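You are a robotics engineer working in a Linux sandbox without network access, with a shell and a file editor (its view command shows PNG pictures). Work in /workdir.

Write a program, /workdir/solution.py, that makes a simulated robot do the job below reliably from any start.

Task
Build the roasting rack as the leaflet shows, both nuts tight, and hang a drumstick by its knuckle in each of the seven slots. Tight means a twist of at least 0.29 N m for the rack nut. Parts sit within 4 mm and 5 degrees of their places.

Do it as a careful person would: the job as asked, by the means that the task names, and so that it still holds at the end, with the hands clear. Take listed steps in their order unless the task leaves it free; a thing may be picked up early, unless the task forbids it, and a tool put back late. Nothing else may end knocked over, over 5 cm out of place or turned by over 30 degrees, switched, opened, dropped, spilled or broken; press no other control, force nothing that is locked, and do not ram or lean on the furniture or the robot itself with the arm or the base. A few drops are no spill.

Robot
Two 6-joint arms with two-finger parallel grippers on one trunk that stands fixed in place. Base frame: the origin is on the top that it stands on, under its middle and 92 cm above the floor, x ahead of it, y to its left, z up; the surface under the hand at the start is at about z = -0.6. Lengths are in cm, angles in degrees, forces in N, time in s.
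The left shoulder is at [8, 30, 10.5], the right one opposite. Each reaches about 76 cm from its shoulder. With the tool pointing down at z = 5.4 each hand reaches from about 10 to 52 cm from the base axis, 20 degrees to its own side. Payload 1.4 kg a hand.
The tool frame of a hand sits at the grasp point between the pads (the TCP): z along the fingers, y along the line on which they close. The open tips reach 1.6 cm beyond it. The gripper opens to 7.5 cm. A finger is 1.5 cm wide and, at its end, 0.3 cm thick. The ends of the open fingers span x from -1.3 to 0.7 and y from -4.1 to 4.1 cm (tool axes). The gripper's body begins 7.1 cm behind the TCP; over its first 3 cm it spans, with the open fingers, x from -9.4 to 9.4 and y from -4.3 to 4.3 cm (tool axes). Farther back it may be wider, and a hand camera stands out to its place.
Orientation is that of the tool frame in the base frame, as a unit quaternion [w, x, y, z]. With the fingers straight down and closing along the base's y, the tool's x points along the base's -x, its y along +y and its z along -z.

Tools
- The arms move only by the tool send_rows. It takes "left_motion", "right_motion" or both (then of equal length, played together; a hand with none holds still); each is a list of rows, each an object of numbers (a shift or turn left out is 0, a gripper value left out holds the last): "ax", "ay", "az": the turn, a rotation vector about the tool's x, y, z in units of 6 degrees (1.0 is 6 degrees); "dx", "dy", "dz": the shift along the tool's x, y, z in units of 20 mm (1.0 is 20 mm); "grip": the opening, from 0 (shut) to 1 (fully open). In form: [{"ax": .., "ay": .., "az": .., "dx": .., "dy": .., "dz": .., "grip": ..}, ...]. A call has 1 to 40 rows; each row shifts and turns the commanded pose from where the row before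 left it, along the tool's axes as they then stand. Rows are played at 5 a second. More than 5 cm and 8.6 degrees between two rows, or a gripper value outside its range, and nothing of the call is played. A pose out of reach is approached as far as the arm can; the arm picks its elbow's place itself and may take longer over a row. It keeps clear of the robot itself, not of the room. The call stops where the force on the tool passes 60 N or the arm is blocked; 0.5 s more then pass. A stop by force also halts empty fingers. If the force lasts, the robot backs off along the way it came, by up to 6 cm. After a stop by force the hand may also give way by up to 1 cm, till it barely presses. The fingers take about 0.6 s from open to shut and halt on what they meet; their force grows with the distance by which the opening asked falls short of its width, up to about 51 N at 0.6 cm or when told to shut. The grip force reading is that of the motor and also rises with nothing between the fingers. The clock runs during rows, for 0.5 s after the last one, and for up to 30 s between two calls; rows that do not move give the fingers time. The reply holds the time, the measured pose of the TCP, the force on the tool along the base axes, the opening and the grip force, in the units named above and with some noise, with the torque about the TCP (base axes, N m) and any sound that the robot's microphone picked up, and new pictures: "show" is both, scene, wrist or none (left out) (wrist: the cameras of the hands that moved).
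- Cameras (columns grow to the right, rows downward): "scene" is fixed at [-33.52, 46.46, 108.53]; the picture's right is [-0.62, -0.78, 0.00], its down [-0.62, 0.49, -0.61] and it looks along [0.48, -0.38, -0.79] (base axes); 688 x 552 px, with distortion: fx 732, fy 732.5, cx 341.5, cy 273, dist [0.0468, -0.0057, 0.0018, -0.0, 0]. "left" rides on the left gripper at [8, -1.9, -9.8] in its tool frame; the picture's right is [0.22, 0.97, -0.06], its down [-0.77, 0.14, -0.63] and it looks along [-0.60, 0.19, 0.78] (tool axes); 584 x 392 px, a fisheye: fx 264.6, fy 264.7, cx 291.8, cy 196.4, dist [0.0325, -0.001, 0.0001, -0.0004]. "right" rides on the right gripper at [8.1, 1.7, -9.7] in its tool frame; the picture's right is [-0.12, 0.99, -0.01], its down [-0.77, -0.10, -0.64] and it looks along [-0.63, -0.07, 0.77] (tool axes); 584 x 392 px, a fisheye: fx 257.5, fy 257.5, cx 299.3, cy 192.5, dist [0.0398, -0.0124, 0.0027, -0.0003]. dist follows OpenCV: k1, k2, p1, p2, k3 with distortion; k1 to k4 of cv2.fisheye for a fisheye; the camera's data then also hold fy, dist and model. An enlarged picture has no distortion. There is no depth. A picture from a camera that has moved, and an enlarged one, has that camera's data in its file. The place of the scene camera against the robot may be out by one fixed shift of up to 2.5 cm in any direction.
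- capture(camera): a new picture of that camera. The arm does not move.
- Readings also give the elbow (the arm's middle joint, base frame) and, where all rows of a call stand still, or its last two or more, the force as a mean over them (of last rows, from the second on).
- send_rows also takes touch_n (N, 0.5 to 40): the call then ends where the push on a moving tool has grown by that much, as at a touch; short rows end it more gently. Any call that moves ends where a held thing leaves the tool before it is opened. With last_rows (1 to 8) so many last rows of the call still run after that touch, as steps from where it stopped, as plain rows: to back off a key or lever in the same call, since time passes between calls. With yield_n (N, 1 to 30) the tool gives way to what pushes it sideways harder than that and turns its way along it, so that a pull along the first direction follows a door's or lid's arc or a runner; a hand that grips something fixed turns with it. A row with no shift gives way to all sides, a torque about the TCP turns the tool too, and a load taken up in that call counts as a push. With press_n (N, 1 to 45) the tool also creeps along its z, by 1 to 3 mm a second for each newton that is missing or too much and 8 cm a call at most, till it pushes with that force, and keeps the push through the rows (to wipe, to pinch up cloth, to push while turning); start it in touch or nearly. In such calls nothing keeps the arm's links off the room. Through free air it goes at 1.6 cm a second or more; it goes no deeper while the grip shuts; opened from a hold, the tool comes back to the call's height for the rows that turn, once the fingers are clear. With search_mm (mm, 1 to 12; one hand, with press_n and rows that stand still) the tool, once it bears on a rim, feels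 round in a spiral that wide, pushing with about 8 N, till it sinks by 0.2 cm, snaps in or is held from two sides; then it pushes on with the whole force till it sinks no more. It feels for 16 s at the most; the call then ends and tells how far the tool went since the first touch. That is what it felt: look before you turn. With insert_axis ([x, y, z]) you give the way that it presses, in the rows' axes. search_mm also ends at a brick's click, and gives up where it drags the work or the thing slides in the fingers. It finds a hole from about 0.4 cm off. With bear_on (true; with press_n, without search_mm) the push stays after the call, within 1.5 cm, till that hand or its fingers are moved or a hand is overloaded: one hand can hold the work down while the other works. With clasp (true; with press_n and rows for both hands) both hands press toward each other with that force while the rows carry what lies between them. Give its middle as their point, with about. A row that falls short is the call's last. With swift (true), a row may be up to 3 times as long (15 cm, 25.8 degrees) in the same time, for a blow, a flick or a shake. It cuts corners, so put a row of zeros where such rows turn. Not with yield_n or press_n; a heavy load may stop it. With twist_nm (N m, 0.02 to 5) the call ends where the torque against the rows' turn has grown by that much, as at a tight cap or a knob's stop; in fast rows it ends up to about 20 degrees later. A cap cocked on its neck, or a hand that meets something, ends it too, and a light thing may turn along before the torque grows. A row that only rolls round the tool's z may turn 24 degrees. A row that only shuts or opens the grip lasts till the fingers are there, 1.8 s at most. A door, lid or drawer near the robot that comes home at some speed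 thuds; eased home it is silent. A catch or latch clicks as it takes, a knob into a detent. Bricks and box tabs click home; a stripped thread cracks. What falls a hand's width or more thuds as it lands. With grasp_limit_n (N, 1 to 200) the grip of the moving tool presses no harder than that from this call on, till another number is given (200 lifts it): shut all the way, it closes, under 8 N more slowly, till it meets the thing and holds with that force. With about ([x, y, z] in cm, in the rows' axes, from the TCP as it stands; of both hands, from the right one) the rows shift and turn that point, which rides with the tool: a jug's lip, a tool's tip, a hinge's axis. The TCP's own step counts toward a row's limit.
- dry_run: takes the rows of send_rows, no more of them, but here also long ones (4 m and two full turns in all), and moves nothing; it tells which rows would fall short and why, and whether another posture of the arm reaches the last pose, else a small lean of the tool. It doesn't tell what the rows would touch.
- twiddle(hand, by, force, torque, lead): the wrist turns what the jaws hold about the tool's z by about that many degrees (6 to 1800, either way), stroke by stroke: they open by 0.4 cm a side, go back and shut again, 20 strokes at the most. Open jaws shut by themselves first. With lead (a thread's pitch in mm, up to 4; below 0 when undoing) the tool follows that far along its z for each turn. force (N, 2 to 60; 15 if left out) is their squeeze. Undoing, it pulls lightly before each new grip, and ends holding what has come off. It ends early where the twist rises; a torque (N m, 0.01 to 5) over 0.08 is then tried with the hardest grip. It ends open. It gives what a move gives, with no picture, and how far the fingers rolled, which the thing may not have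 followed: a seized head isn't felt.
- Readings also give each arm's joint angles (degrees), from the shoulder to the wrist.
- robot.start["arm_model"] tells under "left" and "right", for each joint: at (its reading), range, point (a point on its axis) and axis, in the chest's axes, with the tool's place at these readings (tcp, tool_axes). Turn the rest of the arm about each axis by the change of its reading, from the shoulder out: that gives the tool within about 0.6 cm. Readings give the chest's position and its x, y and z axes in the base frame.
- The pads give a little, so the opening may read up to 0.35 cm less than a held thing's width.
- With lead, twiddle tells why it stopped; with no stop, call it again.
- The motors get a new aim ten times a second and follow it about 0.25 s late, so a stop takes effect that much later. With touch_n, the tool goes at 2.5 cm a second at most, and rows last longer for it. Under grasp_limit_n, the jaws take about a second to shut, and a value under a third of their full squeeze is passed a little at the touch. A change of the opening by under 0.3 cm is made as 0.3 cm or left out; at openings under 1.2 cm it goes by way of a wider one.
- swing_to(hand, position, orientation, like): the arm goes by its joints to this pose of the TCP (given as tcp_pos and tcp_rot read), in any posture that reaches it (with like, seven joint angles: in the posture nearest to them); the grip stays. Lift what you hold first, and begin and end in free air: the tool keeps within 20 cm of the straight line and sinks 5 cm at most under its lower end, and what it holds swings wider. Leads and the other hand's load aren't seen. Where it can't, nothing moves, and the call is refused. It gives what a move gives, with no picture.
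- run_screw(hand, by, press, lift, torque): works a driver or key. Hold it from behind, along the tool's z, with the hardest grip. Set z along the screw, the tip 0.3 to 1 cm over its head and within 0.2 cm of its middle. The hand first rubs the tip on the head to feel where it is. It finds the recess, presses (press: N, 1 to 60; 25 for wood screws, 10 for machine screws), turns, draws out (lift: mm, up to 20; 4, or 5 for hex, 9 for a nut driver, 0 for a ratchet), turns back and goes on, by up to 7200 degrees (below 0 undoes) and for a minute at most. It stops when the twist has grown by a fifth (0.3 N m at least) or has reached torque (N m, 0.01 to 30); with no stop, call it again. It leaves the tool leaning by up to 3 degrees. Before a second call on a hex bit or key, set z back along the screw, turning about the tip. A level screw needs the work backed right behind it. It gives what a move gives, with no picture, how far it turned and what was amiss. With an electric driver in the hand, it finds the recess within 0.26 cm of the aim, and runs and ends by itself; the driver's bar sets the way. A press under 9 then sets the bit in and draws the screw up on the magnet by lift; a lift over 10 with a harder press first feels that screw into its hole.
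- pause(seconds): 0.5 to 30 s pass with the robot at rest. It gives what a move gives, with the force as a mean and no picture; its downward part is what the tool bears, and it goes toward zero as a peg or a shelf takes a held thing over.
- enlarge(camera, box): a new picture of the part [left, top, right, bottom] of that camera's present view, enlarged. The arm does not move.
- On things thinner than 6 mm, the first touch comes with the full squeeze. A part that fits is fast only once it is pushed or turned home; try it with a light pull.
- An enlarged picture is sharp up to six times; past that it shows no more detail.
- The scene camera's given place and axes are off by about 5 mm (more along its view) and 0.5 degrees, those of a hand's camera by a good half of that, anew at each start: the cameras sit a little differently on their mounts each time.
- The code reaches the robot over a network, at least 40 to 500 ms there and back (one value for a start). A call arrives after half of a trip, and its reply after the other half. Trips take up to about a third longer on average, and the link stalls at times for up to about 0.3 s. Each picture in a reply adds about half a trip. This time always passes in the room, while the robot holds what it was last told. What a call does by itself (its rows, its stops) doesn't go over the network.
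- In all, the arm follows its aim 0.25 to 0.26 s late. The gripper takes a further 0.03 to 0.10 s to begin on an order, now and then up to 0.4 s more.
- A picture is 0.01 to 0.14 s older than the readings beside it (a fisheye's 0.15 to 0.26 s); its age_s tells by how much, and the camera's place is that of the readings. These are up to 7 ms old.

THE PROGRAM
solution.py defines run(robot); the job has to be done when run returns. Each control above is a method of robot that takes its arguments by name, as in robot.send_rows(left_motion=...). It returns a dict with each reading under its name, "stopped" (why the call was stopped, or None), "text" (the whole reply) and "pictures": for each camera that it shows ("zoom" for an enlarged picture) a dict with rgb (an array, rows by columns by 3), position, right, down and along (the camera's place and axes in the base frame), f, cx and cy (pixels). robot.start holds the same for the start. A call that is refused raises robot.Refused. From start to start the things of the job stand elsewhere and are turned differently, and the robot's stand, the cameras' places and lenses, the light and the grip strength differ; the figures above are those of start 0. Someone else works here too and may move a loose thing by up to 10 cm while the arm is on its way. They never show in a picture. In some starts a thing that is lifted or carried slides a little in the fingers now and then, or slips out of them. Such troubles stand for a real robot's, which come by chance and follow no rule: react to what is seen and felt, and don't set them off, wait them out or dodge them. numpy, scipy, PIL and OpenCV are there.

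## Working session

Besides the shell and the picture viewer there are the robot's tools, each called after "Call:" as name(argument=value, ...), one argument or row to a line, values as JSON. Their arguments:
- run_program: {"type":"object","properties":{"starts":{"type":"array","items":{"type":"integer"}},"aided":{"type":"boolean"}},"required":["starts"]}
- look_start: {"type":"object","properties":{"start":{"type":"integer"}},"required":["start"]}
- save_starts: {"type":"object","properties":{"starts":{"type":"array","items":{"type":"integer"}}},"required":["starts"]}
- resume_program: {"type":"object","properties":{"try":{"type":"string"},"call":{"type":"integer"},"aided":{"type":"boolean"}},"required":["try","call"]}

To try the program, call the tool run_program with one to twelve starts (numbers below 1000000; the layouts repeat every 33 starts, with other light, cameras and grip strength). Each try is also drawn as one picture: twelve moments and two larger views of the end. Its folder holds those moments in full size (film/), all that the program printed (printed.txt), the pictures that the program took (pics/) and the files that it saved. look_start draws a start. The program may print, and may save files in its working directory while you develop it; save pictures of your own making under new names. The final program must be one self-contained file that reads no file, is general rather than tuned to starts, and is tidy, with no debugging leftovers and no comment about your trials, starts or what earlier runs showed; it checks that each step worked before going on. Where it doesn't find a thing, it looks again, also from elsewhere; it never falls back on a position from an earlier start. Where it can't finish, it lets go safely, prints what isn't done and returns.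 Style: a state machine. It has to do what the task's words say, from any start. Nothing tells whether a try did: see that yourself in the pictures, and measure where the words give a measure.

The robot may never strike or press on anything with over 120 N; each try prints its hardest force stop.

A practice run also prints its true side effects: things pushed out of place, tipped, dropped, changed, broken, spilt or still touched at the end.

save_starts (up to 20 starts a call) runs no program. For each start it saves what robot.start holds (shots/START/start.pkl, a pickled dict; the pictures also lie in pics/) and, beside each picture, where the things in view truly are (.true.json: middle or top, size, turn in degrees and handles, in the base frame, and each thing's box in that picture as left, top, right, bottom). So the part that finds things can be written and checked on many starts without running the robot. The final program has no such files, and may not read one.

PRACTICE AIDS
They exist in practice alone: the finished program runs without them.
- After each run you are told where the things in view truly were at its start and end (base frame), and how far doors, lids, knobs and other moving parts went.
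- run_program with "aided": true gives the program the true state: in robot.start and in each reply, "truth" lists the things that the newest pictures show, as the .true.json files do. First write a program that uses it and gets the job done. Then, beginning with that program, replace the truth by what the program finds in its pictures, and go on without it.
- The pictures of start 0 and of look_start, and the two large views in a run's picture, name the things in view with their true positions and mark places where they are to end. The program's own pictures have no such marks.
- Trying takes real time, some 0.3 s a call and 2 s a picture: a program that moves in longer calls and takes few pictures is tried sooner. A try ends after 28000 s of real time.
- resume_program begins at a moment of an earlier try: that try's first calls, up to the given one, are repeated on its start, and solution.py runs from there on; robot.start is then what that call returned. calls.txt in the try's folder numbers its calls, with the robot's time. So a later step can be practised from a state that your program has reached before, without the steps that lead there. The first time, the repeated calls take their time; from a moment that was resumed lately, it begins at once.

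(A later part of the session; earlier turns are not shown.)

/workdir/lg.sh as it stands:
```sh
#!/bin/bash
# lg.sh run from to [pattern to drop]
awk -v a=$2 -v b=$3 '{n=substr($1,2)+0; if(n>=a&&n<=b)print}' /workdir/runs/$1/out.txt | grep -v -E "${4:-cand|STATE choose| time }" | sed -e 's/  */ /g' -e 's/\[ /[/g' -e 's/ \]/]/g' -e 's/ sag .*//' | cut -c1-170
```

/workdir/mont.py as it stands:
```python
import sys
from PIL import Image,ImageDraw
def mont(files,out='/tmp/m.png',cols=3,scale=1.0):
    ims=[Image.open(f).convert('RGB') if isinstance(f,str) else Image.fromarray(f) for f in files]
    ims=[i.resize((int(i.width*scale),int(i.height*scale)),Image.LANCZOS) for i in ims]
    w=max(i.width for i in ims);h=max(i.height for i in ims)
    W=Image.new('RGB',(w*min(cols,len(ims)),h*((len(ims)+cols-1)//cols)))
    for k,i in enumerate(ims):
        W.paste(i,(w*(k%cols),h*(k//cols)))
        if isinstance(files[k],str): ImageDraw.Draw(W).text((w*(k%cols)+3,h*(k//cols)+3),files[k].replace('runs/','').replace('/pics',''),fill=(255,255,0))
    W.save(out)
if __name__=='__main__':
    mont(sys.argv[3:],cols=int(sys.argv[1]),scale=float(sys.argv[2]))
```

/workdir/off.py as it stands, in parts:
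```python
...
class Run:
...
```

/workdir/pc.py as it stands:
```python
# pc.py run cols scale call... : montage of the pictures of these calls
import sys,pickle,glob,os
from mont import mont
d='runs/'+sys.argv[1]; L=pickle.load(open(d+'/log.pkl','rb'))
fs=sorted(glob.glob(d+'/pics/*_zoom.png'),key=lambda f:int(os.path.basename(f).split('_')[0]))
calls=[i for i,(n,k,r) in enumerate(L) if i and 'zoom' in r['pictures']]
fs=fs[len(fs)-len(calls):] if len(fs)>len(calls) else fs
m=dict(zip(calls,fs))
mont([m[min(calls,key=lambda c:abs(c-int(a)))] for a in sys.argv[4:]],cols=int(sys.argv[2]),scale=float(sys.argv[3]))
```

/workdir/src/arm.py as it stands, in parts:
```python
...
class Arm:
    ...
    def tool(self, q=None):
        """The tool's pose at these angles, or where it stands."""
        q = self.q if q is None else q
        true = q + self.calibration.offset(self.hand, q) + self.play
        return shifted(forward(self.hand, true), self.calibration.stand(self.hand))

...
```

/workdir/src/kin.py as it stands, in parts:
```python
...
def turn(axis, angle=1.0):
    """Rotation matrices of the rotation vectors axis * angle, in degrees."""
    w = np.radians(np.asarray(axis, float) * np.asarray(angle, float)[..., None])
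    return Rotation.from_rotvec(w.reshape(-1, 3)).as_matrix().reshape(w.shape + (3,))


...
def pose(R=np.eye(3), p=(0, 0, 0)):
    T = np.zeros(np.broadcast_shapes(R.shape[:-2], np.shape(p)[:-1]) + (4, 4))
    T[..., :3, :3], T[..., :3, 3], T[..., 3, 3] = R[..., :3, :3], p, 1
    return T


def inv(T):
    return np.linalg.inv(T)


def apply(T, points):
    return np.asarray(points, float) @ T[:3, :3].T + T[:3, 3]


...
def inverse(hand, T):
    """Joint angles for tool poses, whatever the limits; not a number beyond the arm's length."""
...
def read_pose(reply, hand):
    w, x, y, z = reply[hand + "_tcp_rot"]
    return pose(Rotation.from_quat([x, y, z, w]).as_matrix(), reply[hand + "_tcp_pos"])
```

```bash
cd /workdir && cat src/cam.py
```

```text
# ----------------------------------------------------------------- pictures
def zoom_box(lens, centre, half):
    """Box of the fisheye picture whose enlargement shows the square of that centre and half width (tangents)."""
    rows, cols = lens["rgb"].shape[:2]
    middle, focal = np.array([lens["cx"], lens["cy"]]), np.array([lens["f"], lens["fy"]])
    angles = np.linspace(0, 1.45, 200)
    radii = angles * (1 + sum(k * angles ** (2 * i + 2) for i, k in enumerate(lens["dist"])))

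    def box(p):
        return np.r_[p[:2], np.minimum(p[:2] + p[2:], [cols, rows])]

    def misfit(p):
        b = box(p)
        d = (np.array([(u, v) for u in np.linspace(b[0], b[2], 3) for v in np.linspace(b[1], b[3], 3)]) - middle) / focal
        r = np.linalg.norm(d, axis=1) + 1e-9
        t = d * (np.tan(np.interp(r, radii, angles)) / r)[:, None]
        lo, hi = t.min(0), t.max(0)
        return np.r_[(lo + hi) / 2 - centre, (hi - lo).max() / 2 - half, 0.03 * ((hi - lo) / 2 - half)]

    guess = middle + focal * unit(centre) * np.interp(math.atan(norm(centre)), angles, radii)
    guess = np.clip(guess, 30, [cols - 30, rows - 30])
    fit = optimize.least_squares(misfit, np.r_[guess - 25, 50, 50], max_nfev=30,
                                 bounds=([0, 0, 20, 20], [cols - 20, rows - 20, cols, rows]))
    return [int(round(v)) for v in box(fit.x)]


def camera_pose(picture):
    axes = np.c_[picture["right"], picture["down"], picture["along"]]
    return pose(Rotation.from_matrix(axes).as_matrix(), picture["position"])


def blur(image, sigma):
    return cv2.GaussianBlur(image, (0, 0), sigma)


def sample(image, uv):
    """Bilinear values of an image at pixel places of any shape."""
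    flat = np.asarray(uv, np.float32).reshape(-1, 2)
    padded = np.zeros((math.ceil(len(flat) / 512 + 1e-6) * 512, 2), np.float32)
    padded[:len(flat)] = flat
    out = cv2.remap(image, padded.reshape(-1, 512, 2), None, cv2.INTER_LINEAR, borderMode=cv2.BORDER_REPLICATE)
    return out.reshape(len(padded), -1)[:len(flat)].reshape(np.shape(uv)[:-1] + image.shape[2:])


def grid(lo, hi, step, z):
    """Points of a level raster, indexed [y, x]."""
    x, y = np.meshgrid(np.arange(lo[0], hi[0], step), np.arange(lo[1], hi[1], step))
    return np.stack([x, y, np.full_like(x, z)], -1)


FINGER_CORNERS = np.array([(0.8, 0, 1.8), (0.8, 0.35, 1.8), (-0.8, 0, 1.8), (-0.8, 0.35, 1.8), (-9, 0, -4.8), (-9, 3.5, -4.8),
                           (0.9, 0, -6.5), (0.9, 2.6, -6.0)])


class View:
    """An enlarged picture of a hand camera, with the arm's angles and the camera's pose."""

    def __init__(self, picture, hand, q, opening):
        self.rgb, self.hand, self.q, self.opening = np.ascontiguousarray(picture["rgb"], np.uint8), hand, q, opening
        self.f, self.centre = picture["f"], np.array([picture["cx"], picture["cy"]])
        self.T = self.tool = self.play = self.free = None
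        self.doubt, self.cache = 0.15, {}

    @property
    def eye(self):
        return self.T[:3, 3]

    def tones(self):
        return np.log(self.rgb.astype(np.float32) + 12)

    def colours(self):
        """Brightness, red against green, and yellow against blue."""
        return self.tones() @ np.array([[0.2, 1.2, 0.4], [0.25, -1.2, 0.4], [0.15, 0, -0.8]], np.float32)

    def slopes(self, uv, sigma):
        """The colours' slopes to the right and downward at pixel places, over about sigma pixels."""
        level = int(np.clip(round(math.log2(max(sigma, 1) / 1.2)), 0, 4))
        if level not in self.cache:
            image = blur(self.colours(), 1.2 * 2 ** level)[::2 ** level, ::2 ** level]
            self.cache[level] = [cv2.Sobel(image, cv2.CV_32F, *d, scale=0.45) for d in ((1, 0), (0, 1))]
        return np.concatenate([sample(s, uv / 2 ** level) for s in self.cache[level]], -1)

    def project(self, points):
        c = (points - self.eye) @ self.T[:3, :3]
        return c[..., :2] / np.maximum(c[..., 2:], 1e-2) * self.f + self.centre

    def magnification(self, points):
        return self.f / np.maximum((points - self.eye) @ self.T[:3, 2], 1.0)

    def inside(self, uv, border=2):
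        return ((uv > border) & (uv < np.array(self.rgb.shape[1::-1]) - 1 - border)).all(-1)

    def hide(self, corners):
        """Rule out the part of the picture that a thing with these corners covers."""
        if self.free is None:
            self.free = np.ones(self.rgb.shape[:2], np.uint8)
            for side in (-1, 1):
                self.hide(apply(self.tool, (FINGER_CORNERS + Y * self.opening / 2) * (1, side, 1)))
        corners = corners[(corners - self.eye) @ self.T[:3, 2] > 1]
        if len(corners):
            cv2.fillConvexPoly(self.free, cv2.convexHull(self.project(corners).astype(np.int32)), 0)

    def without(self, covers):
        """A copy of the view in which these things are ruled out too."""
        self.hide(np.zeros((0, 3)))
        view = copy.copy(self)
        view.free = self.free.copy()
        for corners in covers:
            view.hide(corners)
        return view

    def shows(self, points):
        """Whether points fall in the picture, clear of the hand's own fingers and of all else that hides them."""
        self.hide(np.zeros((0, 3)))
        uv = self.project(points)
        return self.inside(uv) & (sample(self.free, uv) > 0)

    def rays(self, uv):
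        t = (np.asarray(uv, float) - self.centre) / self.f
        return np.concatenate([t, np.ones_like(t[..., :1])], -1) @ self.T[:3, :3].T

    def on_level(self, uv, z):
        r = self.rays(uv)
        return self.eye + r * (z - self.eye[2]) / r[..., 2:]


# -------------------------------------------------------------- calibration
LINK_MASSES = ((1, 1.47, (0, 0, 13.2)), (2, 0.98, (12.2, 0, 5.4)), (3, 0.47, (0, 0, -5.8)),
               (4, 0.4, (0, 0, -3.6)), (5, 0.7, (0, 0, -7)))
# An arm's errors: six joint offsets, four sags under weight, two plays, the camera's turn and shift on its mount,
# and the shift of the arm's foot against the counter, whose top is the plane z = 0 of all that follows.
ERROR_MEAN = np.r_[np.zeros(6), 0.06, 0.06, 0.22, 0.38, 0.23, 0.08, np.zeros(8), 0.5]
ERROR_SPREAD = np.r_[1.5, 0.7, 1.0, 2, 2, 3, 0.02, 0.03, 0.1, 0.3, 0.08, 0.08, [0.3] * 3, 0.4, 0.3, 0.4, [0.3] * 3]
SHARED_SPREAD = np.r_[np.zeros(20), 0.4]
ERROR_DOUBT = np.kron(np.eye(2), np.diag(ERROR_SPREAD ** 2)) + np.kron(np.ones((2, 2)), np.diag(SHARED_SPREAD ** 2))
PLAY_SPREAD = np.array([0.25, 0.08, 0.1, 0.15, 0.3, 0.15])
N_ERRORS = len(ERROR_DOUBT)
OWN_ERRORS = {"left": slice(0, N_ERRORS // 2), "right": slice(N_ERRORS // 2, N_ERRORS)}


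def speckles(view):
    """The counter's dark specks in a view: pixel places, and the pattern around each as seen from above."""
    reach = min(2.1 * view.eye[2], 58.0)
    coarse = grid(view.eye - reach, view.eye + reach, 1.0, 0)
    coarse = coarse[view.inside(view.project(coarse)) & (np.linalg.norm(coarse - view.eye, axis=-1) < reach)]
    if len(coarse) < 30:
        return np.zeros((0, 2)), np.zeros((0, 81), np.float32)
    points = grid(coarse.min(0) - 1, coarse.max(0) + 1, 0.1, 0)
    uv = view.project(points)
    grey = sample(blur(view.tones().mean(-1), 0.6), uv)
    busy = cv2.morphologyEx(blur(grey, 2.5), cv2.MORPH_GRADIENT, np.ones((9, 9))) > 0.22
    plain = view.inside(uv) & (np.linalg.norm(points - view.eye, axis=-1) < reach) & ~busy
    plain = cv2.erode(plain.astype(np.uint8), np.ones((7, 7)), borderValue=0) > 0
    depth = blur(grey, 3.0) - blur(grey, 1.1)
    r, c = np.nonzero(plain & (depth == cv2.dilate(depth, np.ones((5, 5)))) & (depth > 0.014))
    best = np.argsort(-depth[r, c])[:1500]
    r, c = r[best], c[best]
    at = np.stack([c, r], -1).astype(float)
    for k, (before, after) in enumerate(((depth[r, c - 1], depth[r, c + 1]), (depth[r - 1, c], depth[r + 1, c]))):
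        at[:, k] += 0.5 * (before - after) / np.minimum(before + after - 2 * depth[r, c], -1e-9)
    pattern = np.tanh(sample(depth, at[:, None] + grid((-8, -8), (9, 9), 2, 0)[..., :2].reshape(-1, 2)) / 0.03)
    pattern[:, 40] = 0
    return view.project(points[0, 0] + np.c_[at, np.zeros(len(at))] * 0.1), unit(pattern).astype(np.float32)


def pair_up(places, patterns, other_places, other_patterns, within):
    """Indices of the specks that two sets share."""
    if min(len(places), len(other_places)) < 12:
        return [], []
    near = spatial.cKDTree(places).sparse_distance_matrix(spatial.cKDTree(other_places), within, output_type="ndarray")
    likeness = np.zeros((len(places), len(other_places)), np.float32)
    likeness[near["i"], near["j"]] = (patterns @ other_patterns.T)[near["i"], near["j"]]
    j = likeness.argmax(1)
    i = np.nonzero((likeness.max(1) > 0.68) & (likeness.argmax(0)[j] == np.arange(len(j))))[0]
    if len(i) < 12:
        return [], []
    H, good = cv2.findHomography(places[i, :2], other_places[j[i], :2], cv2.RANSAC, 0.1, maxIters=4000)
    if H is None or good.sum() < 12:
        return [], []
    i = i[good[:, 0] > 0]
    return i, j[i]


def landing(view, uv):
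    """Where pixels fall on the counter, and how that changes with the camera's turn and place."""
    points = view.on_level(uv, 0)
    v = points - view.eye
    slide = np.zeros((len(v), 2, 3))
    slide[:, 0, 0] = slide[:, 1, 1] = 1
    slide[:, :, 2] = -v[:, :2] / v[:, 2:]
    return points, np.concatenate([np.cross(v[:, None], slide), slide], -1)


def error_terms(hand, q):
    """How each of an arm's errors adds to its joint angles."""
    frames = chain(hand, q)
    weights = [(k, frames[k][..., :3, :] @ (*c, 1), 0.0981 * m) for k, m, c in LINK_MASSES]
    M = np.zeros(np.shape(q) + ERROR_MEAN.shape) + np.eye(6, len(ERROR_MEAN))
    for j in range(1, 5):
        lever = sum(w * (c - frames[j][..., :3, 3]) for k, c, w in weights if k >= j)
        M[..., j, 5 + j] = np.cross(lever, frames[j][..., :3, JOINT_AXES[j]])[..., 2]
    M[..., 3, 10], M[..., 4, 11] = np.tanh(M[..., 3, 8] / 0.1), np.tanh(M[..., 4, 9] / 0.1)
    return M


class Calibration:
    """Where the hands truly are: learnt, and checked at each picture, from the specks of the counter."""

    def __init__(self, start):
        self.mount = {h: inv(read_pose(start, h)) @ camera_pose(start["pictures"][h]) for h in SIDE}
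        self.errors, self.doubt = np.tile(ERROR_MEAN, 2), ERROR_DOUBT
        self.marks, self.patterns = np.zeros((0, 3)), np.zeros((0, 81), np.float32)

    def offset(self, hand, q):
        return error_terms(hand, q) @ self.errors[OWN_ERRORS[hand]]

    def stand(self, hand):
        return self.errors[OWN_ERRORS[hand]][18:]

    def camera(self, hand):
        """The camera's true pose in the tool frame."""
        e, mount = self.errors[OWN_ERRORS[hand]], self.mount[hand]
        return pose(turn(e[12:15]) @ mount[:3, :3], mount[:3, 3] + e[15:18])

    def view(self, picture, hand, opening):
        view = View(picture, hand, inverse(hand, camera_pose(picture) @ inv(self.mount[hand])), opening)
        self.place(view, np.zeros(6))
        return view

    def place(self, view, play):
        """Set a view's pose; gives how its turn and place change with the errors and the play."""
        hand, terms = view.hand, error_terms(view.hand, view.q)
        frames = [shifted(f, self.stand(hand)) for f in chain(hand, view.q + self.offset(hand, view.q) + play)]
        view.play, view.tool, view.T = play.copy(), frames[-1], frames[-1] @ self.camera(hand)
        axes = np.radians([f[:3, a] for f, a in zip(frames, JOINT_AXES)])
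        joints = np.c_[axes, np.cross(axes, [view.eye - f[:3, 3] for f in frames[:6]])].T
        own = joints @ terms
        own[:3, 12:15], own[3:, 15:18], own[3:, 18:] = np.radians(view.tool[:3, :3]), view.tool[:3, :3], np.eye(3)
        J = np.c_[np.zeros((6, N_ERRORS)), joints]
        J[:, OWN_ERRORS[hand]] = own
        return J

    def learn(self, views):
        """Fit both arms to overlapping views and map the specks; gives the views that are tied in."""
        plays = np.zeros((len(views), 6))
        for within, tolerances in ((7.0, (5, 2, 0.5, 0.2, 0.1, 0.05)), (0.6, (0.1, 0.05, 0.04))):
            found = [speckles(v) for v in views]
            places = [v.on_level(uv, 0) for v, (uv, _) in zip(views, found)]
            pairs = [(a, b, *pair_up(places[a], found[a][1], places[b], found[b][1], within))
                     for a in range(len(views)) for b in range(a)]
            pairs = [p for p in pairs if len(p[2])]
            for tolerance in tolerances:
                self.adjust(views, plays, found, pairs, tolerance)
        places = [v.on_level(uv, 0) for v, (uv, _) in zip(views, found)]
        sums, counts = [p.copy() for p in places], [np.ones(len(p)) for p in places]
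        for a, b, i, j in pairs:
            good = np.linalg.norm(places[a][i] - places[b][j], axis=1) < 0.08
            for one, k, other, m in ((a, i[good], b, j[good]), (b, j[good], a, i[good])):
                sums[one][k] += places[other][m]
                counts[one][k] += 1
        count = np.concatenate(counts)
        marks, patterns = np.concatenate(sums) / count[:, None], np.concatenate([f[1] for f in found])
        shared = np.nonzero(count > 1)[0]
        shared = shared[np.unique(np.round(marks[shared] / 0.15), axis=0, return_index=True)[1]]
        self.marks, self.patterns, self.doubt = marks[shared], patterns[shared], ERROR_DOUBT
        return [v for v, specks in zip(views, found) if self.locate(v, specks)]

    def adjust(self, views, plays, found, pairs, tolerance):
        """One Gauss-Newton step over both arms' errors and each view's play."""
        H = linalg.block_diag(np.linalg.inv(ERROR_DOUBT), np.diag(np.tile(PLAY_SPREAD, len(views)) ** -2.0))
        g = H @ np.r_[self.errors - np.tile(ERROR_MEAN, 2), plays.ravel()]
        chains, landings = np.zeros((len(views), 6, len(g))), []
        for k, view in enumerate(views):
            chains[k][:, np.r_[:N_ERRORS, N_ERRORS + 6 * k + np.arange(6)]] = self.place(view, plays[k])
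            landings.append(landing(view, found[k][0]))
        for a, b, i, j in pairs:
            e = (landings[a][0][i] - landings[b][0][j])[:, :2]
            w = 0.08 ** -2 / (1 + (e ** 2).sum(1) / tolerance ** 2) ** 2
            J, C = np.concatenate([landings[a][1][i], -landings[b][1][j]], -1), np.r_[chains[a], chains[b]]
            # A misfit counts relative to the cameras' height, or shrinking the whole scene would lessen it.
            J[:, :, [5, 11]] -= e[:, :, None] / (views[a].eye[2] + views[b].eye[2])
            weighted = (J * w[:, None, None]).reshape(-1, 12).T
            H += C.T @ (weighted @ J.reshape(-1, 12)) @ C
            g += C.T @ (weighted @ e.ravel())
        step = -np.linalg.solve(H, g)
        self.errors += step[:N_ERRORS]
        plays += step[N_ERRORS:].reshape(-1, 6)
        for view, play in zip(views, plays):
            self.place(view, play)

    def locate(self, view, specks=None):
        """Tie a view to the mapped specks and refine the arms' errors by it; tells whether that worked."""
        uv, patterns = specks or speckles(view)
        shown = view.inside(view.project(self.marks), -10)
        marks = self.marks[shown]
        i, j = pair_up(view.on_level(uv, 0), patterns, marks, self.patterns[shown], 1.5)
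        if len(i) < 20:
            return False
        before, x = self.errors, np.zeros(N_ERRORS + 6)
        prior = linalg.block_diag(np.linalg.inv(self.doubt), np.diag(PLAY_SPREAD ** -2.0))
        for tolerance in (2, 0.3, 0.1, 0.04, 0.04):
            chained = self.place(view, x[N_ERRORS:])
            points, J = landing(view, uv[i])
            e, J = (points - marks[j])[:, :2], J @ chained
            w = 0.05 ** -2 / (1 + (e ** 2).sum(1) / tolerance ** 2) ** 2
            H = prior + np.einsum("n,nai,naj->ij", w, J, J, optimize=True)
            x -= np.linalg.solve(H, prior @ x + np.einsum("n,nai,na->i", w, J, e))
            self.errors = before + x[:N_ERRORS]
        self.doubt = np.linalg.inv(H)[:N_ERRORS, :N_ERRORS]
        self.place(view, x[N_ERRORS:])
        view.doubt = 0.03
        return True
```

```bash
cd /workdir && grep -n -E "STATE|TROUBLE|SOUND" runs/023_start2/out.txt | grep -v choose | cut -c1-150 | head -70
```

```text
1:[0] STATE rise
2:[7] STATE survey
49:[60] STATE stand_post
69:[100] STATE check
75:[115] STATE stand_post
96:[156] STATE lay_rail
101:[161] TROUBLE lay_rail the rail has moved
102:[161] STATE recover
104:[162] STATE lay_rail
122:[190] STATE fit_nut
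198:[476] STATE fit_nut
202:[481] TROUBLE fit_nut the nut has moved
203:[481] STATE recover
205:[482] STATE fit_nut
257:[669] STATE hang_drumstick
275:[701] STATE hang_drumstick
282:[716] TROUBLE hang_drumstick the arm fell short
283:[716] STATE recover
285:[717] STATE hang_drumstick
299:[738] STATE hang_drumstick
317:[768] STATE hang_drumstick
323:[782] TROUBLE hang_drumstick the drumstick is not in the fingers as it should be
324:[782] STATE recover
326:[784] STATE hang_drumstick
328:[786] TROUBLE hang_drumstick the drumstick is not in the fingers as it should be
329:[786] STATE recover
332:[793] STATE hang_drumstick
339:[804] TROUBLE hang_drumstick stopped in row 25 (left hand): the held thing left the tool; the commanded pose is now the measured one
340:[804] STATE recover
342:[808] STATE search
358:[818] STATE hang_drumstick
367:[833] TROUBLE hang_drumstick the rail is not where it was
368:[833] STATE recover
369:[836] STATE check
371:[837] SOUND 0.0, 1.0, 0.0], [0.0, 0.0, 1.0]] | heard: thud, thud | stopped in row 14 (left hand): the held thing lef
372:[838] TROUBLE check stopped in row 14 (left hand): the held thing left the tool; the commanded pose is now the measured one
373:[838] STATE recover
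375:[840] STATE search
390:[851] STATE search
406:[862] STATE hang_drumstick
410:[867] TROUBLE hang_drumstick the drumstick is not where it was
411:[867] STATE recover
413:[868] STATE search
428:[878] STATE search
444:[889] STATE hang_drumstick
450:[900] TROUBLE hang_drumstick the drumstick is not where it was
451:[900] STATE recover
453:[902] STATE search
```

```bash
cd /workdir && ./lg.sh 023_start2 669 840
```

```text
[669] STATE hang_drumstick
[669] fetch drumstick [30.2 -46.33 1.95] right 1.06 z [0. -0. -1.]
[673] fit67 drumstick [30.21 -46.28 1.97] d [0.02 0.05 0.02] [-0.08 -0.03 -0.18] sup 0.82 0.47 71 L
[677] miss [0.01 0.01 -0.09] [-0.3 1.4 -0.3]
[678] open 0.05
[681] held 2.22 axis [0.03 -0.86 0.5] [-0.08 0.05 0.74] at [38.39 7.06 0.21]
[685] held 2.22 axis [0.15 0.16 0.98] [-0.06 0.02 0.66] at [0.46 -7.05 1.11]
[685] fit68 rail [18.95 -14.85 13.75] d [0.08 -0.03 0.] [0.22 0.2 -0.46] sup 0.93 0.46 71 LL
[688] fit69 knuckle [13.79 -7. 15.03] d [-0.1 -0. -0.09] [0.04 0.61 -0.07] sup 1.00 0.53 28 LL
[688] held 2.22 axis [0.16 0.14 0.98] [-0.15 0.01 0.58] at [-0.05 -4.22 1.29]
[688] fit70 rail [18.94 -14.81 13.76] d [-0.05 0.02 -0.01] [-0.14 0.06 0.28] sup 0.80 0.45 98 LL
[695] fit71 knuckle [16.18 -6.69 14.49] d [0.02 -0.01 0.02] [0.01 0.18 -0.01] sup 1.00 0.55 26 LL
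[695] held 2.22 axis [0.17 0.14 0.98] [-0.13 0.01 0.59] at [0. -1.68 0.75]
[697] light 2.22 4.90
[701] fit72 knuckle [15.62 -6.77 13.76] d [-0.35 -0.04 -0.01] [-0.55 0.37 0.] sup 0.91 0.45 44 L
[701] hung (-8.7, -1) [-0. -2.27 -0.01]
[701] STATE hang_drumstick
[701] fetch drumstick [36.97 -46.01 1.8] right 0.97 z [0.01 -0.17 -0.98]
[705] fit73 drumstick [37. -46. 1.79] d [0.05 0.01 -0.01] [-0.07 -0.02 -0.26] sup 0.80 0.47 71 L
[710] miss [-0.19 -0.09 -0.04] [-2. 1.7 -0.4]
[711] open 0.08
[714] held 2.21 axis [-0.06 -0.14 0.99] [0.16 -0.02 0.8] at [27.46 14.29 -0.09]
[716] TROUBLE hang_drumstick the arm fell short
[716] STATE recover
[717] STATE hang_drumstick
[719] held 2.21 axis [0.13 -0.66 0.74] [0.14 0.06 0.76] at [1.81 -11. 23.74]
[722] held 2.21 axis [0.04 -0.01 1.] [0.19 0.03 0.66] at [0.28 -7.21 1.46]
[722] fit74 rail [18.74 -14.84 13.77] d [-0.19 -0.02 -0.] [0.16 -0.45 -0.29] sup 0.73 0.40 116 LL
[725] fit75 knuckle [14.43 -12.4 14.87] d [-0.01 -0. 0.01] [0.04 0.6 -0.03] sup 1.00 0.59 52 LL
[725] held 2.21 axis [0.04 -0.01 1.] [0.18 0.03 0.67] at [-0.19 -4.08 1.15]
[725] fit76 rail [18.76 -14.8 13.78] d [0.02 0.03 0.] [-0.09 -0.2 0.09] sup 0.83 0.45 118 LL
[732] fit77 knuckle [16.92 -12.27 14.36] d [-0. -0.02 -0.01] [0.03 0.26 -0.03] sup 1.00 0.65 54 LL
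[732] held 2.21 axis [0.03 -0.02 1.] [0.18 0.01 0.66] at [0.05 -1.53 0.61]
[734] light 2.21 3.30
[738] fit78 knuckle [16.48 -12.3 13.77] d [-0.09 -0.03 0.] [-0.19 0.4 0.] sup 0.85 0.42 40 L
[738] hung (-2.9, -1) [0.02 -2. 0.]
[738] STATE hang_drumstick
[738] fetch drumstick [13.99 13.86 2.01] right 0.95 z [-0.03 0.17 -0.98]
[742] fit79 drumstick [14. 13.81 2.03] d [0.02 -0.05 0.02] [-0.03 0.04 0.17] sup 0.85 0.46 71 L
[747] miss [-0.03 -0.06 -0.] [0.7 0.6 1.4]
[748] open 0.04
[751] held 2.22 axis [-0.08 0.6 0.79] [-0.14 0.01 0.7] at [-28.73 -1.37 0.04]
[754] held 2.22 axis [0.29 0.1 0.95] [-0.14 0.02 0.67] at [-0.38 -7.4 1.53]
[754] fit80 rail [18.64 -14.74 13.77] d [-0.12 0.06 -0.01] [-0.06 -0.21 0.17] sup 0.74 0.43 97 LL
[757] fit81 knuckle [14.91 -18.15 15.15] d [0.02 -0.08 -0.1] [0.94 -4.13 -1.01] sup 1.00 0.60 32 LL
[757] held 2.22 axis [0.21 0.1 0.97] [-0.11 -0.06 0.57] at [0.07 -4.28 1.47]
[757] fit82 rail [18.74 -14.66 13.75] d [0.1 0.09 -0.01] [-0.27 0.04 -0.01] sup 0.83 0.46 110 LL
[762] fit83 knuckle [17.35 -17.83 14.42] d [-0.01 0.01 -0.] [-0.02 -0.18 0.02] sup 1.00 0.52 36 LL
[762] held 2.22 axis [0.21 0.1 0.97] [-0.12 -0.04 0.56] at [0.15 -1.86 0.7]
[764] light 2.22 4.70
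[768] fit84 knuckle [16.01 -18.41 13.63] d [-1.18 -0.7 -0.13] [-2.28 10.59 0.] sup 0.55 0.29 40 L
[768] hung (2.9, -1) [0.56 -3.32 -0.11]
[768] STATE hang_drumstick
[768] fetch drumstick [27.64 16.01 2.02] left 0.39 z [0.08 -0.49 -0.87]
[773] fit85 drumstick [27.64 16.05 2.02] d [0. 0.04 0.01] [-0.24 -0.05 0.09] sup 0.70 0.36 79 L
[778] miss [-0.21 0. -0.01] [0.7 -0.1 -0.3]
[779] open 0.03
[782] TROUBLE hang_drumstick the drumstick is not in the fingers as it should be
[782] STATE recover
[784] STATE hang_drumstick
[786] TROUBLE hang_drumstick the drumstick is not in the fingers as it should be
[786] STATE recover
[791] light 2.22 4.80
[793] STATE hang_drumstick
[793] fetch drumstick [27.69 15.85 2.11] left 0.96 z [0.08 -0.49 -0.87]
[797] fit86 drumstick [27.77 15.85 2.11] d [0.17 0.01 -0.] [0.04 -0. 1.15] sup 0.71 0.36 78 L
[798] miss [-0.03 -0.03 0.06] [1.9 0.8 1.5]
[799] open 0.05
[802] held 2.22 axis [-0.12 0.74 0.66] [-0.18 -0.02 0.76] at [-34.53 13.72 0.27]
[804] TROUBLE hang_drumstick stopped in row 25 (left hand): the held thing left the tool; the commanded pose is now the measured one
[804] STATE recover
[808] STATE search
[818] adopt drumstick [10.22 -17.3 2.43] [-1. 0.01 -0.01] 0.34 0.57
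[818] STATE hang_drumstick
[818] fetch drumstick [20.82 14.94 2.04] left 0.39 z [0.08 -0.49 -0.87]
[822] fit87 drumstick [20.82 14.98 2.04] d [-0.01 0.04 0.01] [-0.15 -0.02 -0.23] sup 0.78 0.39 79 L
[826] miss [0.03 0.06 -0.01] [-0.9 0.5 -0.4]
[827] open 0.08
[830] held 2.25 axis [0.07 0.25 0.97] [-0.23 0.01 0.85] at [-34.85 6.31 0.18]
[833] held 2.17 axis [-0.05 -0.03 1.] [-0.22 0. 0.84] at [-1.65 -1.4 1.36]
[833] fit88 rail [18.75 -14.37 13.72] d [0.1 0.29 -0.] [-0.15 0.06 0.65] sup 0.30 0.16 79 LL
[833] TROUBLE hang_drumstick the rail is not where it was
[833] STATE recover
[836] STATE check
[837] SOUND 0.0, 1.0, 0.0], [0.0, 0.0, 1.0]] | heard: thud, thud | stopped in row 14 (left hand): the held thing lef
[838] TROUBLE check stopped in row 14 (left hand): the held thing left the tool; the commanded pose is now the measured one
[838] STATE recover
[840] STATE search
```

```bash
cd /workdir && python pc.py 023_start2 4 0.8 761 762 767 768 781 782 829 830 832 833 801 802; ls runs/023_start2 | grep -v -E "fit|ck_"; ls runs/023_start2/film
```

```text
cal.pkl
calls.txt
film
film.png
log.pkl
out.txt
pics
printed.txt
solution.py
00_0s.png
01_41s.png
02_83s.png
03_179s.png
04_255s.png
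05_352s.png
06_485s.png
07_664s.png
08_912s.png
09_1068s.png
10_1253s.png
11_1439s.png
```

View /tmp/m.png

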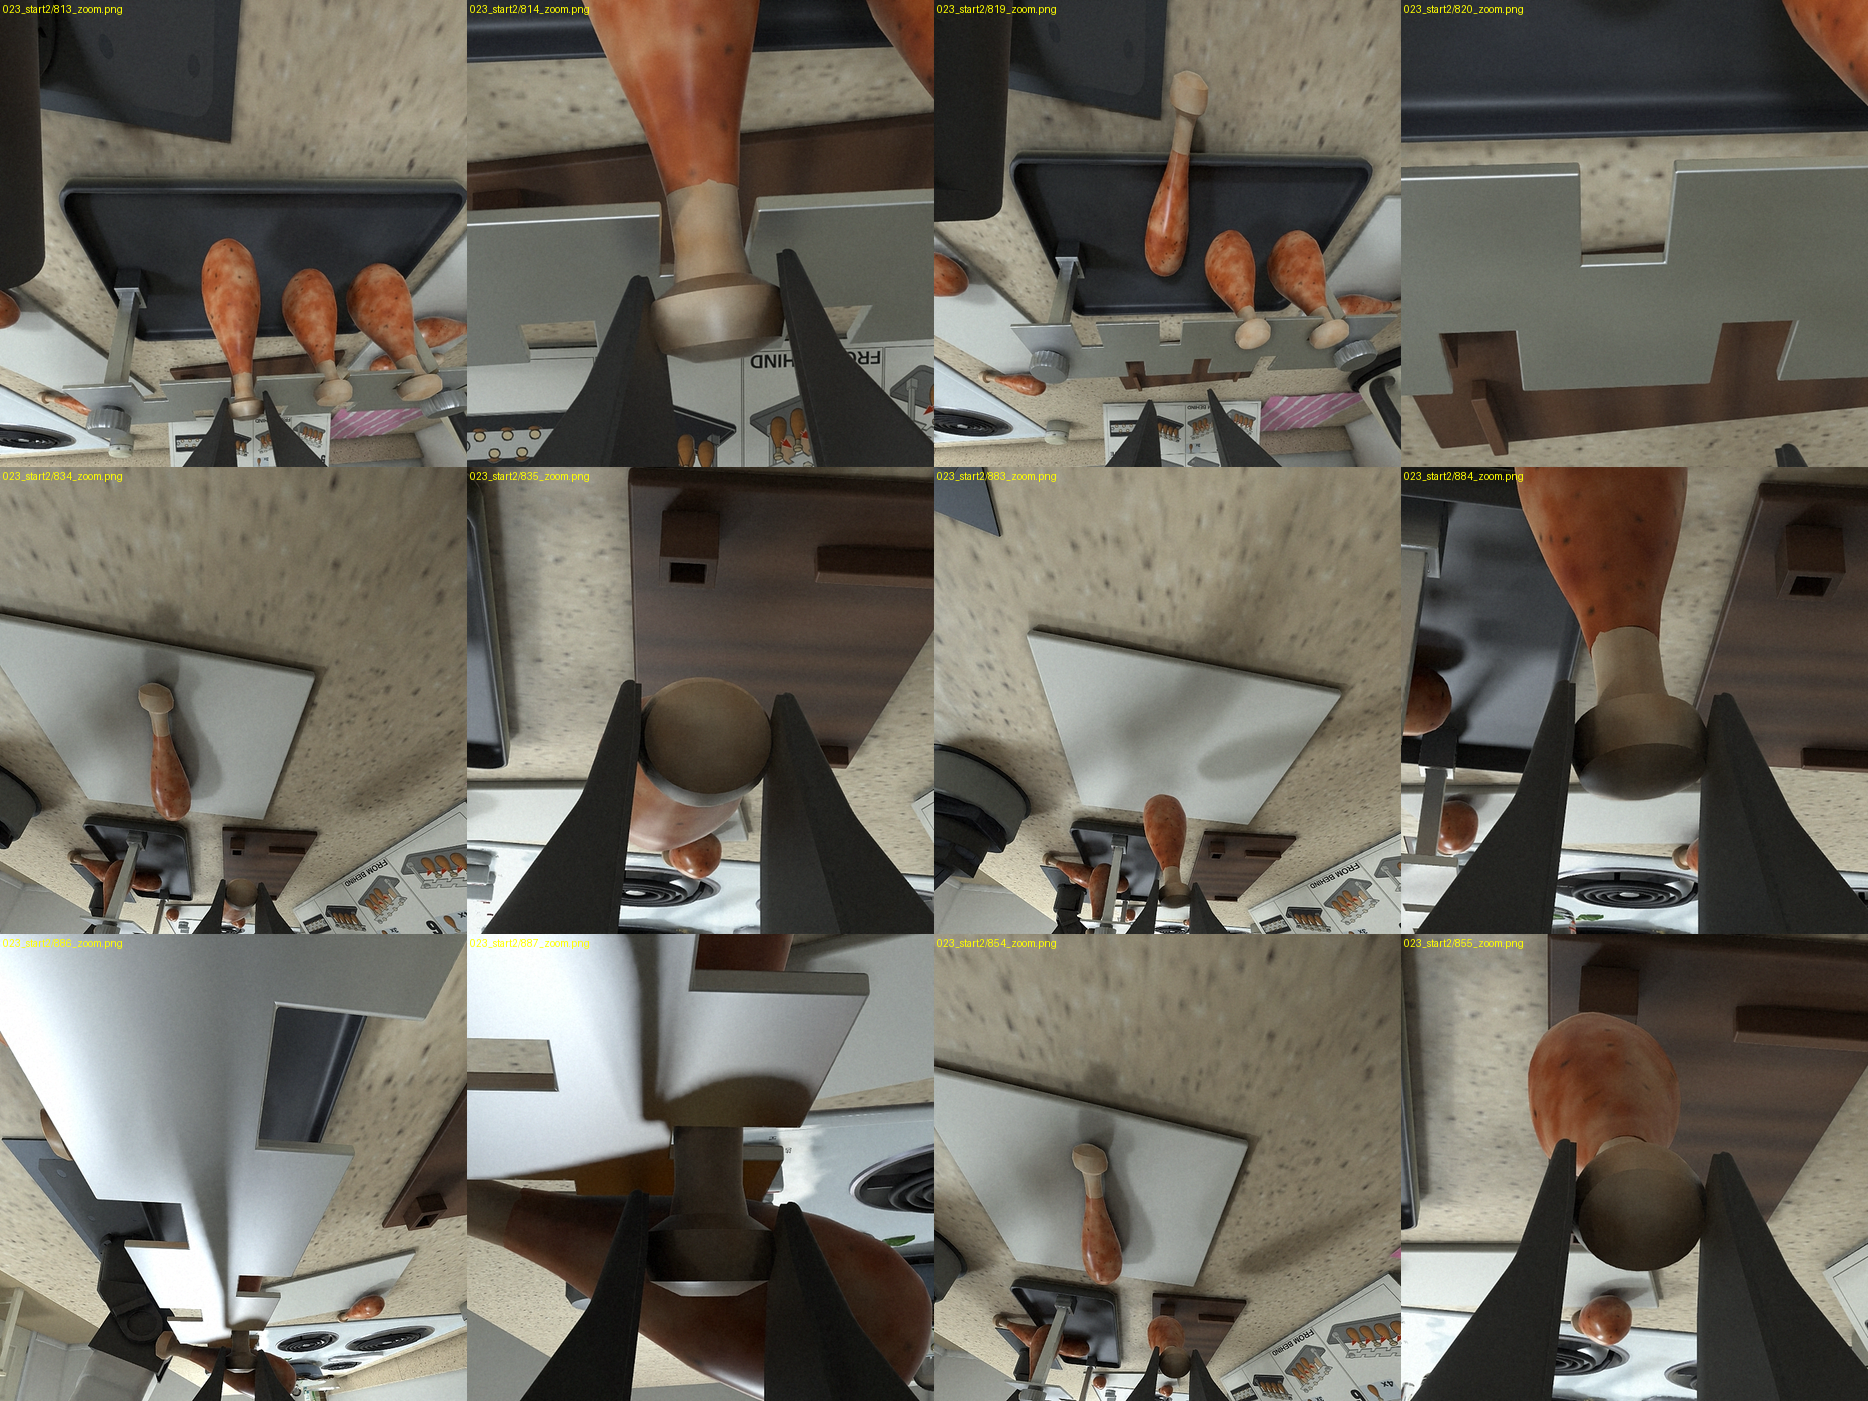

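```bash
cd /workdir && cat > /tmp/a.py <<'E'
import sys; sys.path.insert(0,'/workdir')
from off import *
R=Run('023_start2',818); J=R.J; L=R.L
for c in (803,804,828,829,830,831,832):
    n,k,r=L[c]; print(c,n,len(k.get('left_motion',[])),len(k.get('right_motion',[])),r.get('left_tcp_pos'),r.get('left_wrist_force'),r.get('stopped'))
def path(c,h):
    # commanded path of call c, from the reading before
    r=[x[2] for x in L[:c] if h+'_tcp_pos' in x[2]][-1]; T=read_pose(r,h); out=[T]
    for row in L[c][1][h+'_motion']:
        T=T@pose(turn(np.array([row['ax'],row['ay'],row['az']])*6),np.array([row['dx'],row['dy'],row['dz']])*2); out.append(T)
    return np.array(out)
a=J.arms[0]; print(a.hand, J.rail.T)
for T in path(831,'left'):
    q=inverse('left',T); print(q, apply(inv(J.rail.T),a.tool(q)[:3,3]))
print([(p.kind,p.seat,p.T[:3,3]) for p in J.room.parts])
E
python /tmp/a.py
```

```text
803 send_rows 25 0 [11.62, -24.92, 18.54] [1.5, -2.2, 1.1] stopped in row 25 (left hand): the held thing left the tool; the commanded pose is now the measured one
804 swing_to 0 0 [11.7, -24.92, 18.53] [0.6, 0.7, 0.0] None
828 send_rows 15 0 [21.14, 10.01, 15.98] [0.0, 0.0, -1.4] None
829 enlarge 0 0 None None None
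830 enlarge 0 0 None None None
831 send_rows 25 0 [15.22, -23.28, 18.23] [5.8, 10.9, -1.2] None
832 enlarge 0 0 None None None
left [[  0.14   0.99  -0.01  18.74]
 [ -0.99   0.14   0.   -14.66]
 [  0.01   0.01   1.    13.75]
 [  0.     0.     0.     1.  ]]
[-46.58 -22.59 117.34  56.81 -17.49 -32.52] [-26.06   6.14   1.5 ]
[-47.05 -21.84 116.34  56.21 -16.85 -31.81] [-25.55   6.48   1.81]
[-47.97 -19.23 113.31  55.69 -15.57 -30.38] [-24.36   7.24   2.46]
[-49.34 -15.32 108.77  54.92 -13.65 -28.24] [-22.5    8.33   3.35]
[-50.72 -11.42 104.23  54.14 -11.73 -26.1 ] [-20.55   9.35   4.14]
[-52.09  -7.52  99.7   53.37  -9.82 -23.96] [-18.53  10.29   4.82]
[-53.46  -3.62  95.17  52.59  -7.9  -21.82] [-16.44  11.14   5.41]
[-54.83   0.27  90.65  51.81  -5.99 -19.69] [-14.29  11.9    5.89]
[-56.2    4.16  86.14  51.03  -4.07 -17.55] [-12.1   12.55   6.26]
[-57.56   8.04  81.64  50.24  -2.16 -15.41] [-9.88 13.1   6.53]
[-58.93  11.91  77.15  49.44  -0.25 -13.27] [-7.63 13.54  6.7 ]
[-60.3   15.78  72.68  48.64   1.66 -11.13] [-5.38 13.86  6.77]
[-61.21  18.35  69.71  48.1    2.94  -9.7 ] [-3.89 14.01  6.76]
[-61.67  19.63  68.23  47.83   3.58  -8.99] [-3.14 14.07  6.74]
[-62.38  20.13  67.85  47.75   3.09  -9.11] [-2.63 13.5   6.59]
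[-63.81  21.12  67.09  47.59   2.11  -9.35] [-1.65 12.32  6.29]
[-65.95  22.61  65.96  47.35   0.65  -9.7 ] [-0.24 10.49  5.83]
[-68.09  24.1   64.82  47.12  -0.82 -10.06] [1.09 8.58 5.36]
[-70.23  25.59  63.68  46.88  -2.28 -10.42] [2.32 6.58 4.89]
[-72.37  27.08  62.55  46.63  -3.75 -10.78] [3.45 4.51 4.41]
[-74.51  28.57  61.41  46.39  -5.21 -11.13] [4.47 2.37 3.92]
[-76.65  30.05  60.28  46.15  -6.68 -11.49] [5.39 0.17 3.43]
[-78.79  31.54  59.14  45.91  -8.14 -11.84] [ 6.2  -2.09  2.93]
[-80.94  33.03  58.    45.66  -9.61 -12.2 ] [ 6.9  -4.41  2.43]
[-82.36  34.02  57.25  45.5  -10.58 -12.44] [ 7.3  -5.98  2.09]
[-83.08  34.51  56.87  45.42 -11.07 -12.56] [ 7.48 -6.77  1.92]
[('tray', 0, array([ 18.74, -14.66,   0.  ])), ('rail', 0, array([ 18.74, -14.66,  13.75])), ('drumstick', None, array([20.82, 14.94,  2.04])), ('drumstick', (2.9, -1), array([ 16.01, -18.41,  13.63])), ('drumstick', (-8.7, -1), array([15.43, -6.61, 13.76])), ('drumstick', None, array([ 23.42, -46.63,   1.91])), ('drumstick', (-2.9, -1), array([ 16.45, -12.15,  13.77])), ('drumstick', None, array([ 43.77, -45.73,   1.21])), ('post', np.float64(-12.1), array([17.08, -3.05,  0.43])), ('post', np.float64(12.1), array([ 20.45, -26.35,   0.43])), ('nut', np.float64(12.1), array([ 20.42, -26.21,  13.76])), ('nut', np.float64(-12.1), array([17.11, -3.36, 13.82])), ('drumstick', None, array([ 10.22, -17.3 ,   2.43]))]
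```

```bash
cd /workdir && for s in 4 6 7 10; do echo "== $s"; grep -E "fetch drum|hung|TROUBLE hang|TROUBLE check|SOUND|seen drum" runs/023_start$s/out.txt | sed -e 's/  */ /g' -e 's/\[ /[/g' | cut -c1-130; done
```

```text
== 4
[608] fetch drumstick [43.63 15.28 2.06] left 1.17 z [-0. 0. -1.]
[636] hung (-8.7, -1) [-0.06 -1.55 0.01]
[636] fetch drumstick [30.2 -32.86 1.97] right 1.12 z [-0. -0. -1.]
[670] hung (2.9, -1) [0.02 -1.84 0. ]
[670] fetch drumstick [46.14 -23.98 2.01] right 1.12 z [0. 0. -1.]
[703] hung (8.7, -1) [0.05 -1.89 0. ]
[703] fetch drumstick [23.13 -22.69 2.08] right 0.82 z [-0.01 0.5 -0.87]
[737] hung (-2.9, -1) [-0.06 -1.94 0.01]
[737] fetch drumstick [37.2 -33.65 1.93] right 1.12 z [0. 0. -1.]
[770] hung (5.8, 1) [0. 1.35 0.09]
[770] fetch drumstick [26.39 19.36 2.11] left 1.07 z [-0.03 -0.17 -0.98]
[802] hung (-5.8, 1) [0.01 1.4 0.1 ]
[802] fetch drumstick [34.67 17.79 2.13] left 1.07 z [-0.01 -0.17 -0.98]
[834] hung (0.0, 1) [0.02 1.37 0.08]
[848] seen drumstick (-5.8, 1) [-5.83 1.54 0.02]
[848] seen drumstick (2.9, -1) [2.89 -1.85 0.06]
[848] seen drumstick (0.0, 1) [-0.02 1.55 -0. ]
[848] seen drumstick (8.7, -1) [8.69 -1.99 0.06]
[848] seen drumstick (5.8, 1) [5.8 1.54 0.01]
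[848] seen drumstick (-8.7, -1) [-8.73 -1.68 0.03]
[848] seen drumstick (-2.9, -1) [-2.92 -1.82 0.02]
== 6
[855] fetch drumstick [24.82 -35.91 2.11] right 1.17 z [0. -0. -1.]
[889] TROUBLE hang_drumstick the drumstick is not where it was
[901] seen drumstick None [8.7 -1.9 0. ]
[923] fetch drumstick [49.82 -33.37 2.03] right 1.07 z [0.13 -0.11 -0.98]
[957] hung (-2.9, -1) [0.04 -1.99 0. ]
[957] fetch drumstick [38.49 -30.91 2.04] right 1.17 z [0. -0. -1.]
[990] hung (8.7, -1) [0.04 -2.54 -0.01]
[990] fetch drumstick [35.03 -40.43 1.98] right 1.12 z [0. 0. -1.]
[1024] hung (-8.7, -1) [-0.06 -1.99 0. ]
[1024] fetch drumstick [30.53 11.56 2.05] right 1.02 z [-0.04 0.5 -0.87]
[1055] hung (2.9, -1) [0.09 -2.2 -0. ]
[1055] fetch drumstick [22.97 11.4 2.07] left 0.82 z [0.08 -0.49 -0.87]
[1082] hung (-5.8, 1) [-0.1 1.51 0.14]
[1082] fetch drumstick [38.9 22.9 2.05] left 0.65 z [0.23 0.6 -0.77]
[1117] hung (0.0, 1) [-0.05 1.83 0.01]
[1117] TROUBLE hang_drumstick no hand can move the drumstick
[1120] TROUBLE hang_drumstick no hand can move the drumstick
[1120] TROUBLE hang_drumstick no hand can move the drumstick
[1120] TROUBLE hang_drumstick no hand can move the drumstick
[1126] TROUBLE hang_drumstick no hand can move the drumstick
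[1126] TROUBLE hang_drumstick no hand can move the drumstick
[1126] TROUBLE hang_drumstick no hand can move the drumstick
== 7
[511] fetch drumstick [17.52 -43.21 2.12] right 1.07 z [-0. -0. -1.]
[545] hung (-2.9, -1) [-0.04 -2.56 -0. ]
[545] fetch drumstick [24.33 -43.42 2.08] right 1.07 z [-0. 0. -1.]
[579] hung (-8.7, -1) [0.01 -1.95 0.11]
[579] fetch drumstick [31.16 -43.57 2.09] right 1.07 z [0. 0. -1.]
[613] hung (2.9, -1) [0.12 -1.94 0. ]
[613] fetch drumstick [38. -43.77 2.08] right 0.84 z [-0. 0. -1.]
[625] TROUBLE hang_drumstick there is no free way
[629] TROUBLE hang_drumstick there is no free way
[637] fetch drumstick [38.3 -44.06 1.54] right 1.00 z [0. 0. -1.]
[641] TROUBLE hang_drumstick the drumstick is not where it was
[650] fetch drumstick [38.78 -45.54 2.1 ] right 0.95 z [-0.12 -0.18 -0.98]
[661] TROUBLE hang_drumstick there is no free way
[670] TROUBLE hang_drumstick the drumstick is not in the fingers as it should be
[678] fetch drumstick [38.69 -46.22 1.71] right 1.44 z [0.1 0.14 -0.98]
[682] TROUBLE hang_drumstick the drumstick is not where it was
[692] fetch drumstick [38.72 -45.87 2.04] right 1.35 z [0.13 0.12 -0.98]
[703] TROUBLE hang_drumstick there is no free way
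[707] TROUBLE hang_drumstick there is no free way
[715] fetch drumstick [38.34 -46.25 1.99] right 1.43 z [0.06 -0.05 -1. ]
[719] TROUBLE hang_drumstick the drumstick is not where it was
[729] fetch drumstick [38.97 -46.03 2.12] right 1.36 z [0.34 0.14 -0.93]
[738] TROUBLE hang_drumstick there is no free way
== 10
[1031] fetch drumstick [35.55 17.33 2.05] left 1.17 z [0. 0. -1.]
[1065] TROUBLE hang_drumstick the drumstick is not where it was
[1078] seen drumstick None [-8.7 -1.9 -0.01]
```

```bash
cd /workdir && for s in 2 4 6 7 10; do echo "== $s"; grep -E "held |hung|light" runs/023_start$s/out.txt | grep -B2 hung | grep -v "^--" | sed -e 's/  */ /g' -e 's/\[ /[/g' | paste - - - | cut -c1-190; done
```

```text
== 2
[695] held 2.22 axis [0.17 0.14 0.98] [-0.13 0.01 0.59] at [0. -1.68 0.75]	[697] light 2.22 4.90	[701] hung (-8.7, -1) [-0. -2.27 -0.01]
[732] held 2.21 axis [0.03 -0.02 1. ] [0.18 0.01 0.66] at [0.05 -1.53 0.61]	[734] light 2.21 3.30	[738] hung (-2.9, -1) [0.02 -2. 0. ]
[762] held 2.22 axis [0.21 0.1 0.97] [-0.12 -0.04 0.56] at [0.15 -1.86 0.7 ]	[764] light 2.22 4.70	[768] hung (2.9, -1) [0.56 -3.32 -0.11]
== 4
[630] held 2.11 axis [-0.12 0.03 0.99] [-0.16 0.09 1.03] at [-0.01 -1.47 0.09]	[632] light 2.13 5.50	[636] hung (-8.7, -1) [-0.06 -1.55 0.01]
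[664] held 2.20 axis [-0.02 -0.01 1. ] [-0.3 -0.03 0.68] at [-0. -1.66 0.53]	[666] light 2.20 5.00	[670] hung (2.9, -1) [0.02 -1.84 0. ]
[697] held 2.18 axis [0.07 -0.09 0.99] [-0.19 -0.03 0.68] at [-0.02 -1.7 0.71]	[699] light 2.18 5.20	[703] hung (8.7, -1) [0.05 -1.89 0. ]
[731] held 2.18 axis [0.05 0.03 1. ] [-0.1 -0.01 0.9 ] at [-0.08 -1.67 0.47]	[733] light 2.18 5.20	[737] hung (-2.9, -1) [-0.06 -1.94 0.01]
[764] held 2.18 axis [-0.05 0.06 1. ] [-0.36 -0.05 0.78] at [0.11 1.83 0.44]	[766] light 2.18 5.50	[770] hung (5.8, 1) [0. 1.35 0.09]
[796] held 2.18 axis [0. 0.01 1. ] [-0.09 0.09 0.77] at [-0.01 1.62 0.5 ]	[798] light 2.18 5.50	[802] hung (-5.8, 1) [0.01 1.4 0.1 ]
[828] held 2.18 axis [0.01 0.01 1. ] [-0.18 0.07 0.69] at [0.12 1.52 0.5 ]	[830] light 2.18 5.50	[834] hung (0.0, 1) [0.02 1.37 0.08]
== 6
[951] held 2.09 axis [0.09 -0.03 1. ] [0.14 -0.03 0.65] at [0.09 -1.75 0.43]	[953] light 2.11 5.30	[957] hung (-2.9, -1) [0.04 -1.99 0. ]
[984] held 2.13 axis [0.13 0.07 0.99] [-0.44 -0.01 0.74] at [0.03 -1.63 0.62]	[986] light 2.13 4.70	[990] hung (8.7, -1) [0.04 -2.54 -0.01]
[1018] held 2.11 axis [0.04 -0.02 1. ] [0.09 -0.01 0.62] at [0. -1.77 0.56]	[1020] light 2.11 5.20	[1024] hung (-8.7, -1) [-0.06 -1.99 0. ]
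[1049] held 2.10 axis [0.14 0.01 0.99] [-0.5 -0.03 0.95] at [0.06 -1.79 0.26]	[1051] light 2.11 5.10	[1055] hung (2.9, -1) [0.09 -2.2 -0. ]
[1076] held 2.16 axis [0.33 -0.03 0.94] [-0.34 0.06 0.79] at [-0.15 1.54 0.7 ]	[1078] light 2.16 3.90	[1082] hung (-5.8, 1) [-0.1 1.51 0.14]
[1111] held 2.14 axis [0.33 0.01 0.95] [-0.34 0.12 1.14] at [-0.08 1.77 0.75]	[1113] light 2.14 5.60	[1117] hung (0.0, 1) [-0.05 1.83 0.01]
== 7
[539] held 2.37 axis [0.21 0.08 0.97] [0.14 -0.03 0.42] at [0.05 -1.7 0.63]	[541] light 2.37 5.90	[545] hung (-2.9, -1) [-0.04 -2.56 -0. ]
[573] held 2.46 axis [0.02 0.02 1. ] [0.01 -0. 0.34] at [0.01 -1.68 0.71]	[575] light 2.46 4.90	[579] hung (-8.7, -1) [0.01 -1.95 0.11]
[607] held 2.46 axis [-0.06 0. 1. ] [-0.21 -0.01 0.34] at [0.03 -1.66 0.85]	[609] light 2.46 5.50	[613] hung (2.9, -1) [0.12 -1.94 0. ]
== 10
```

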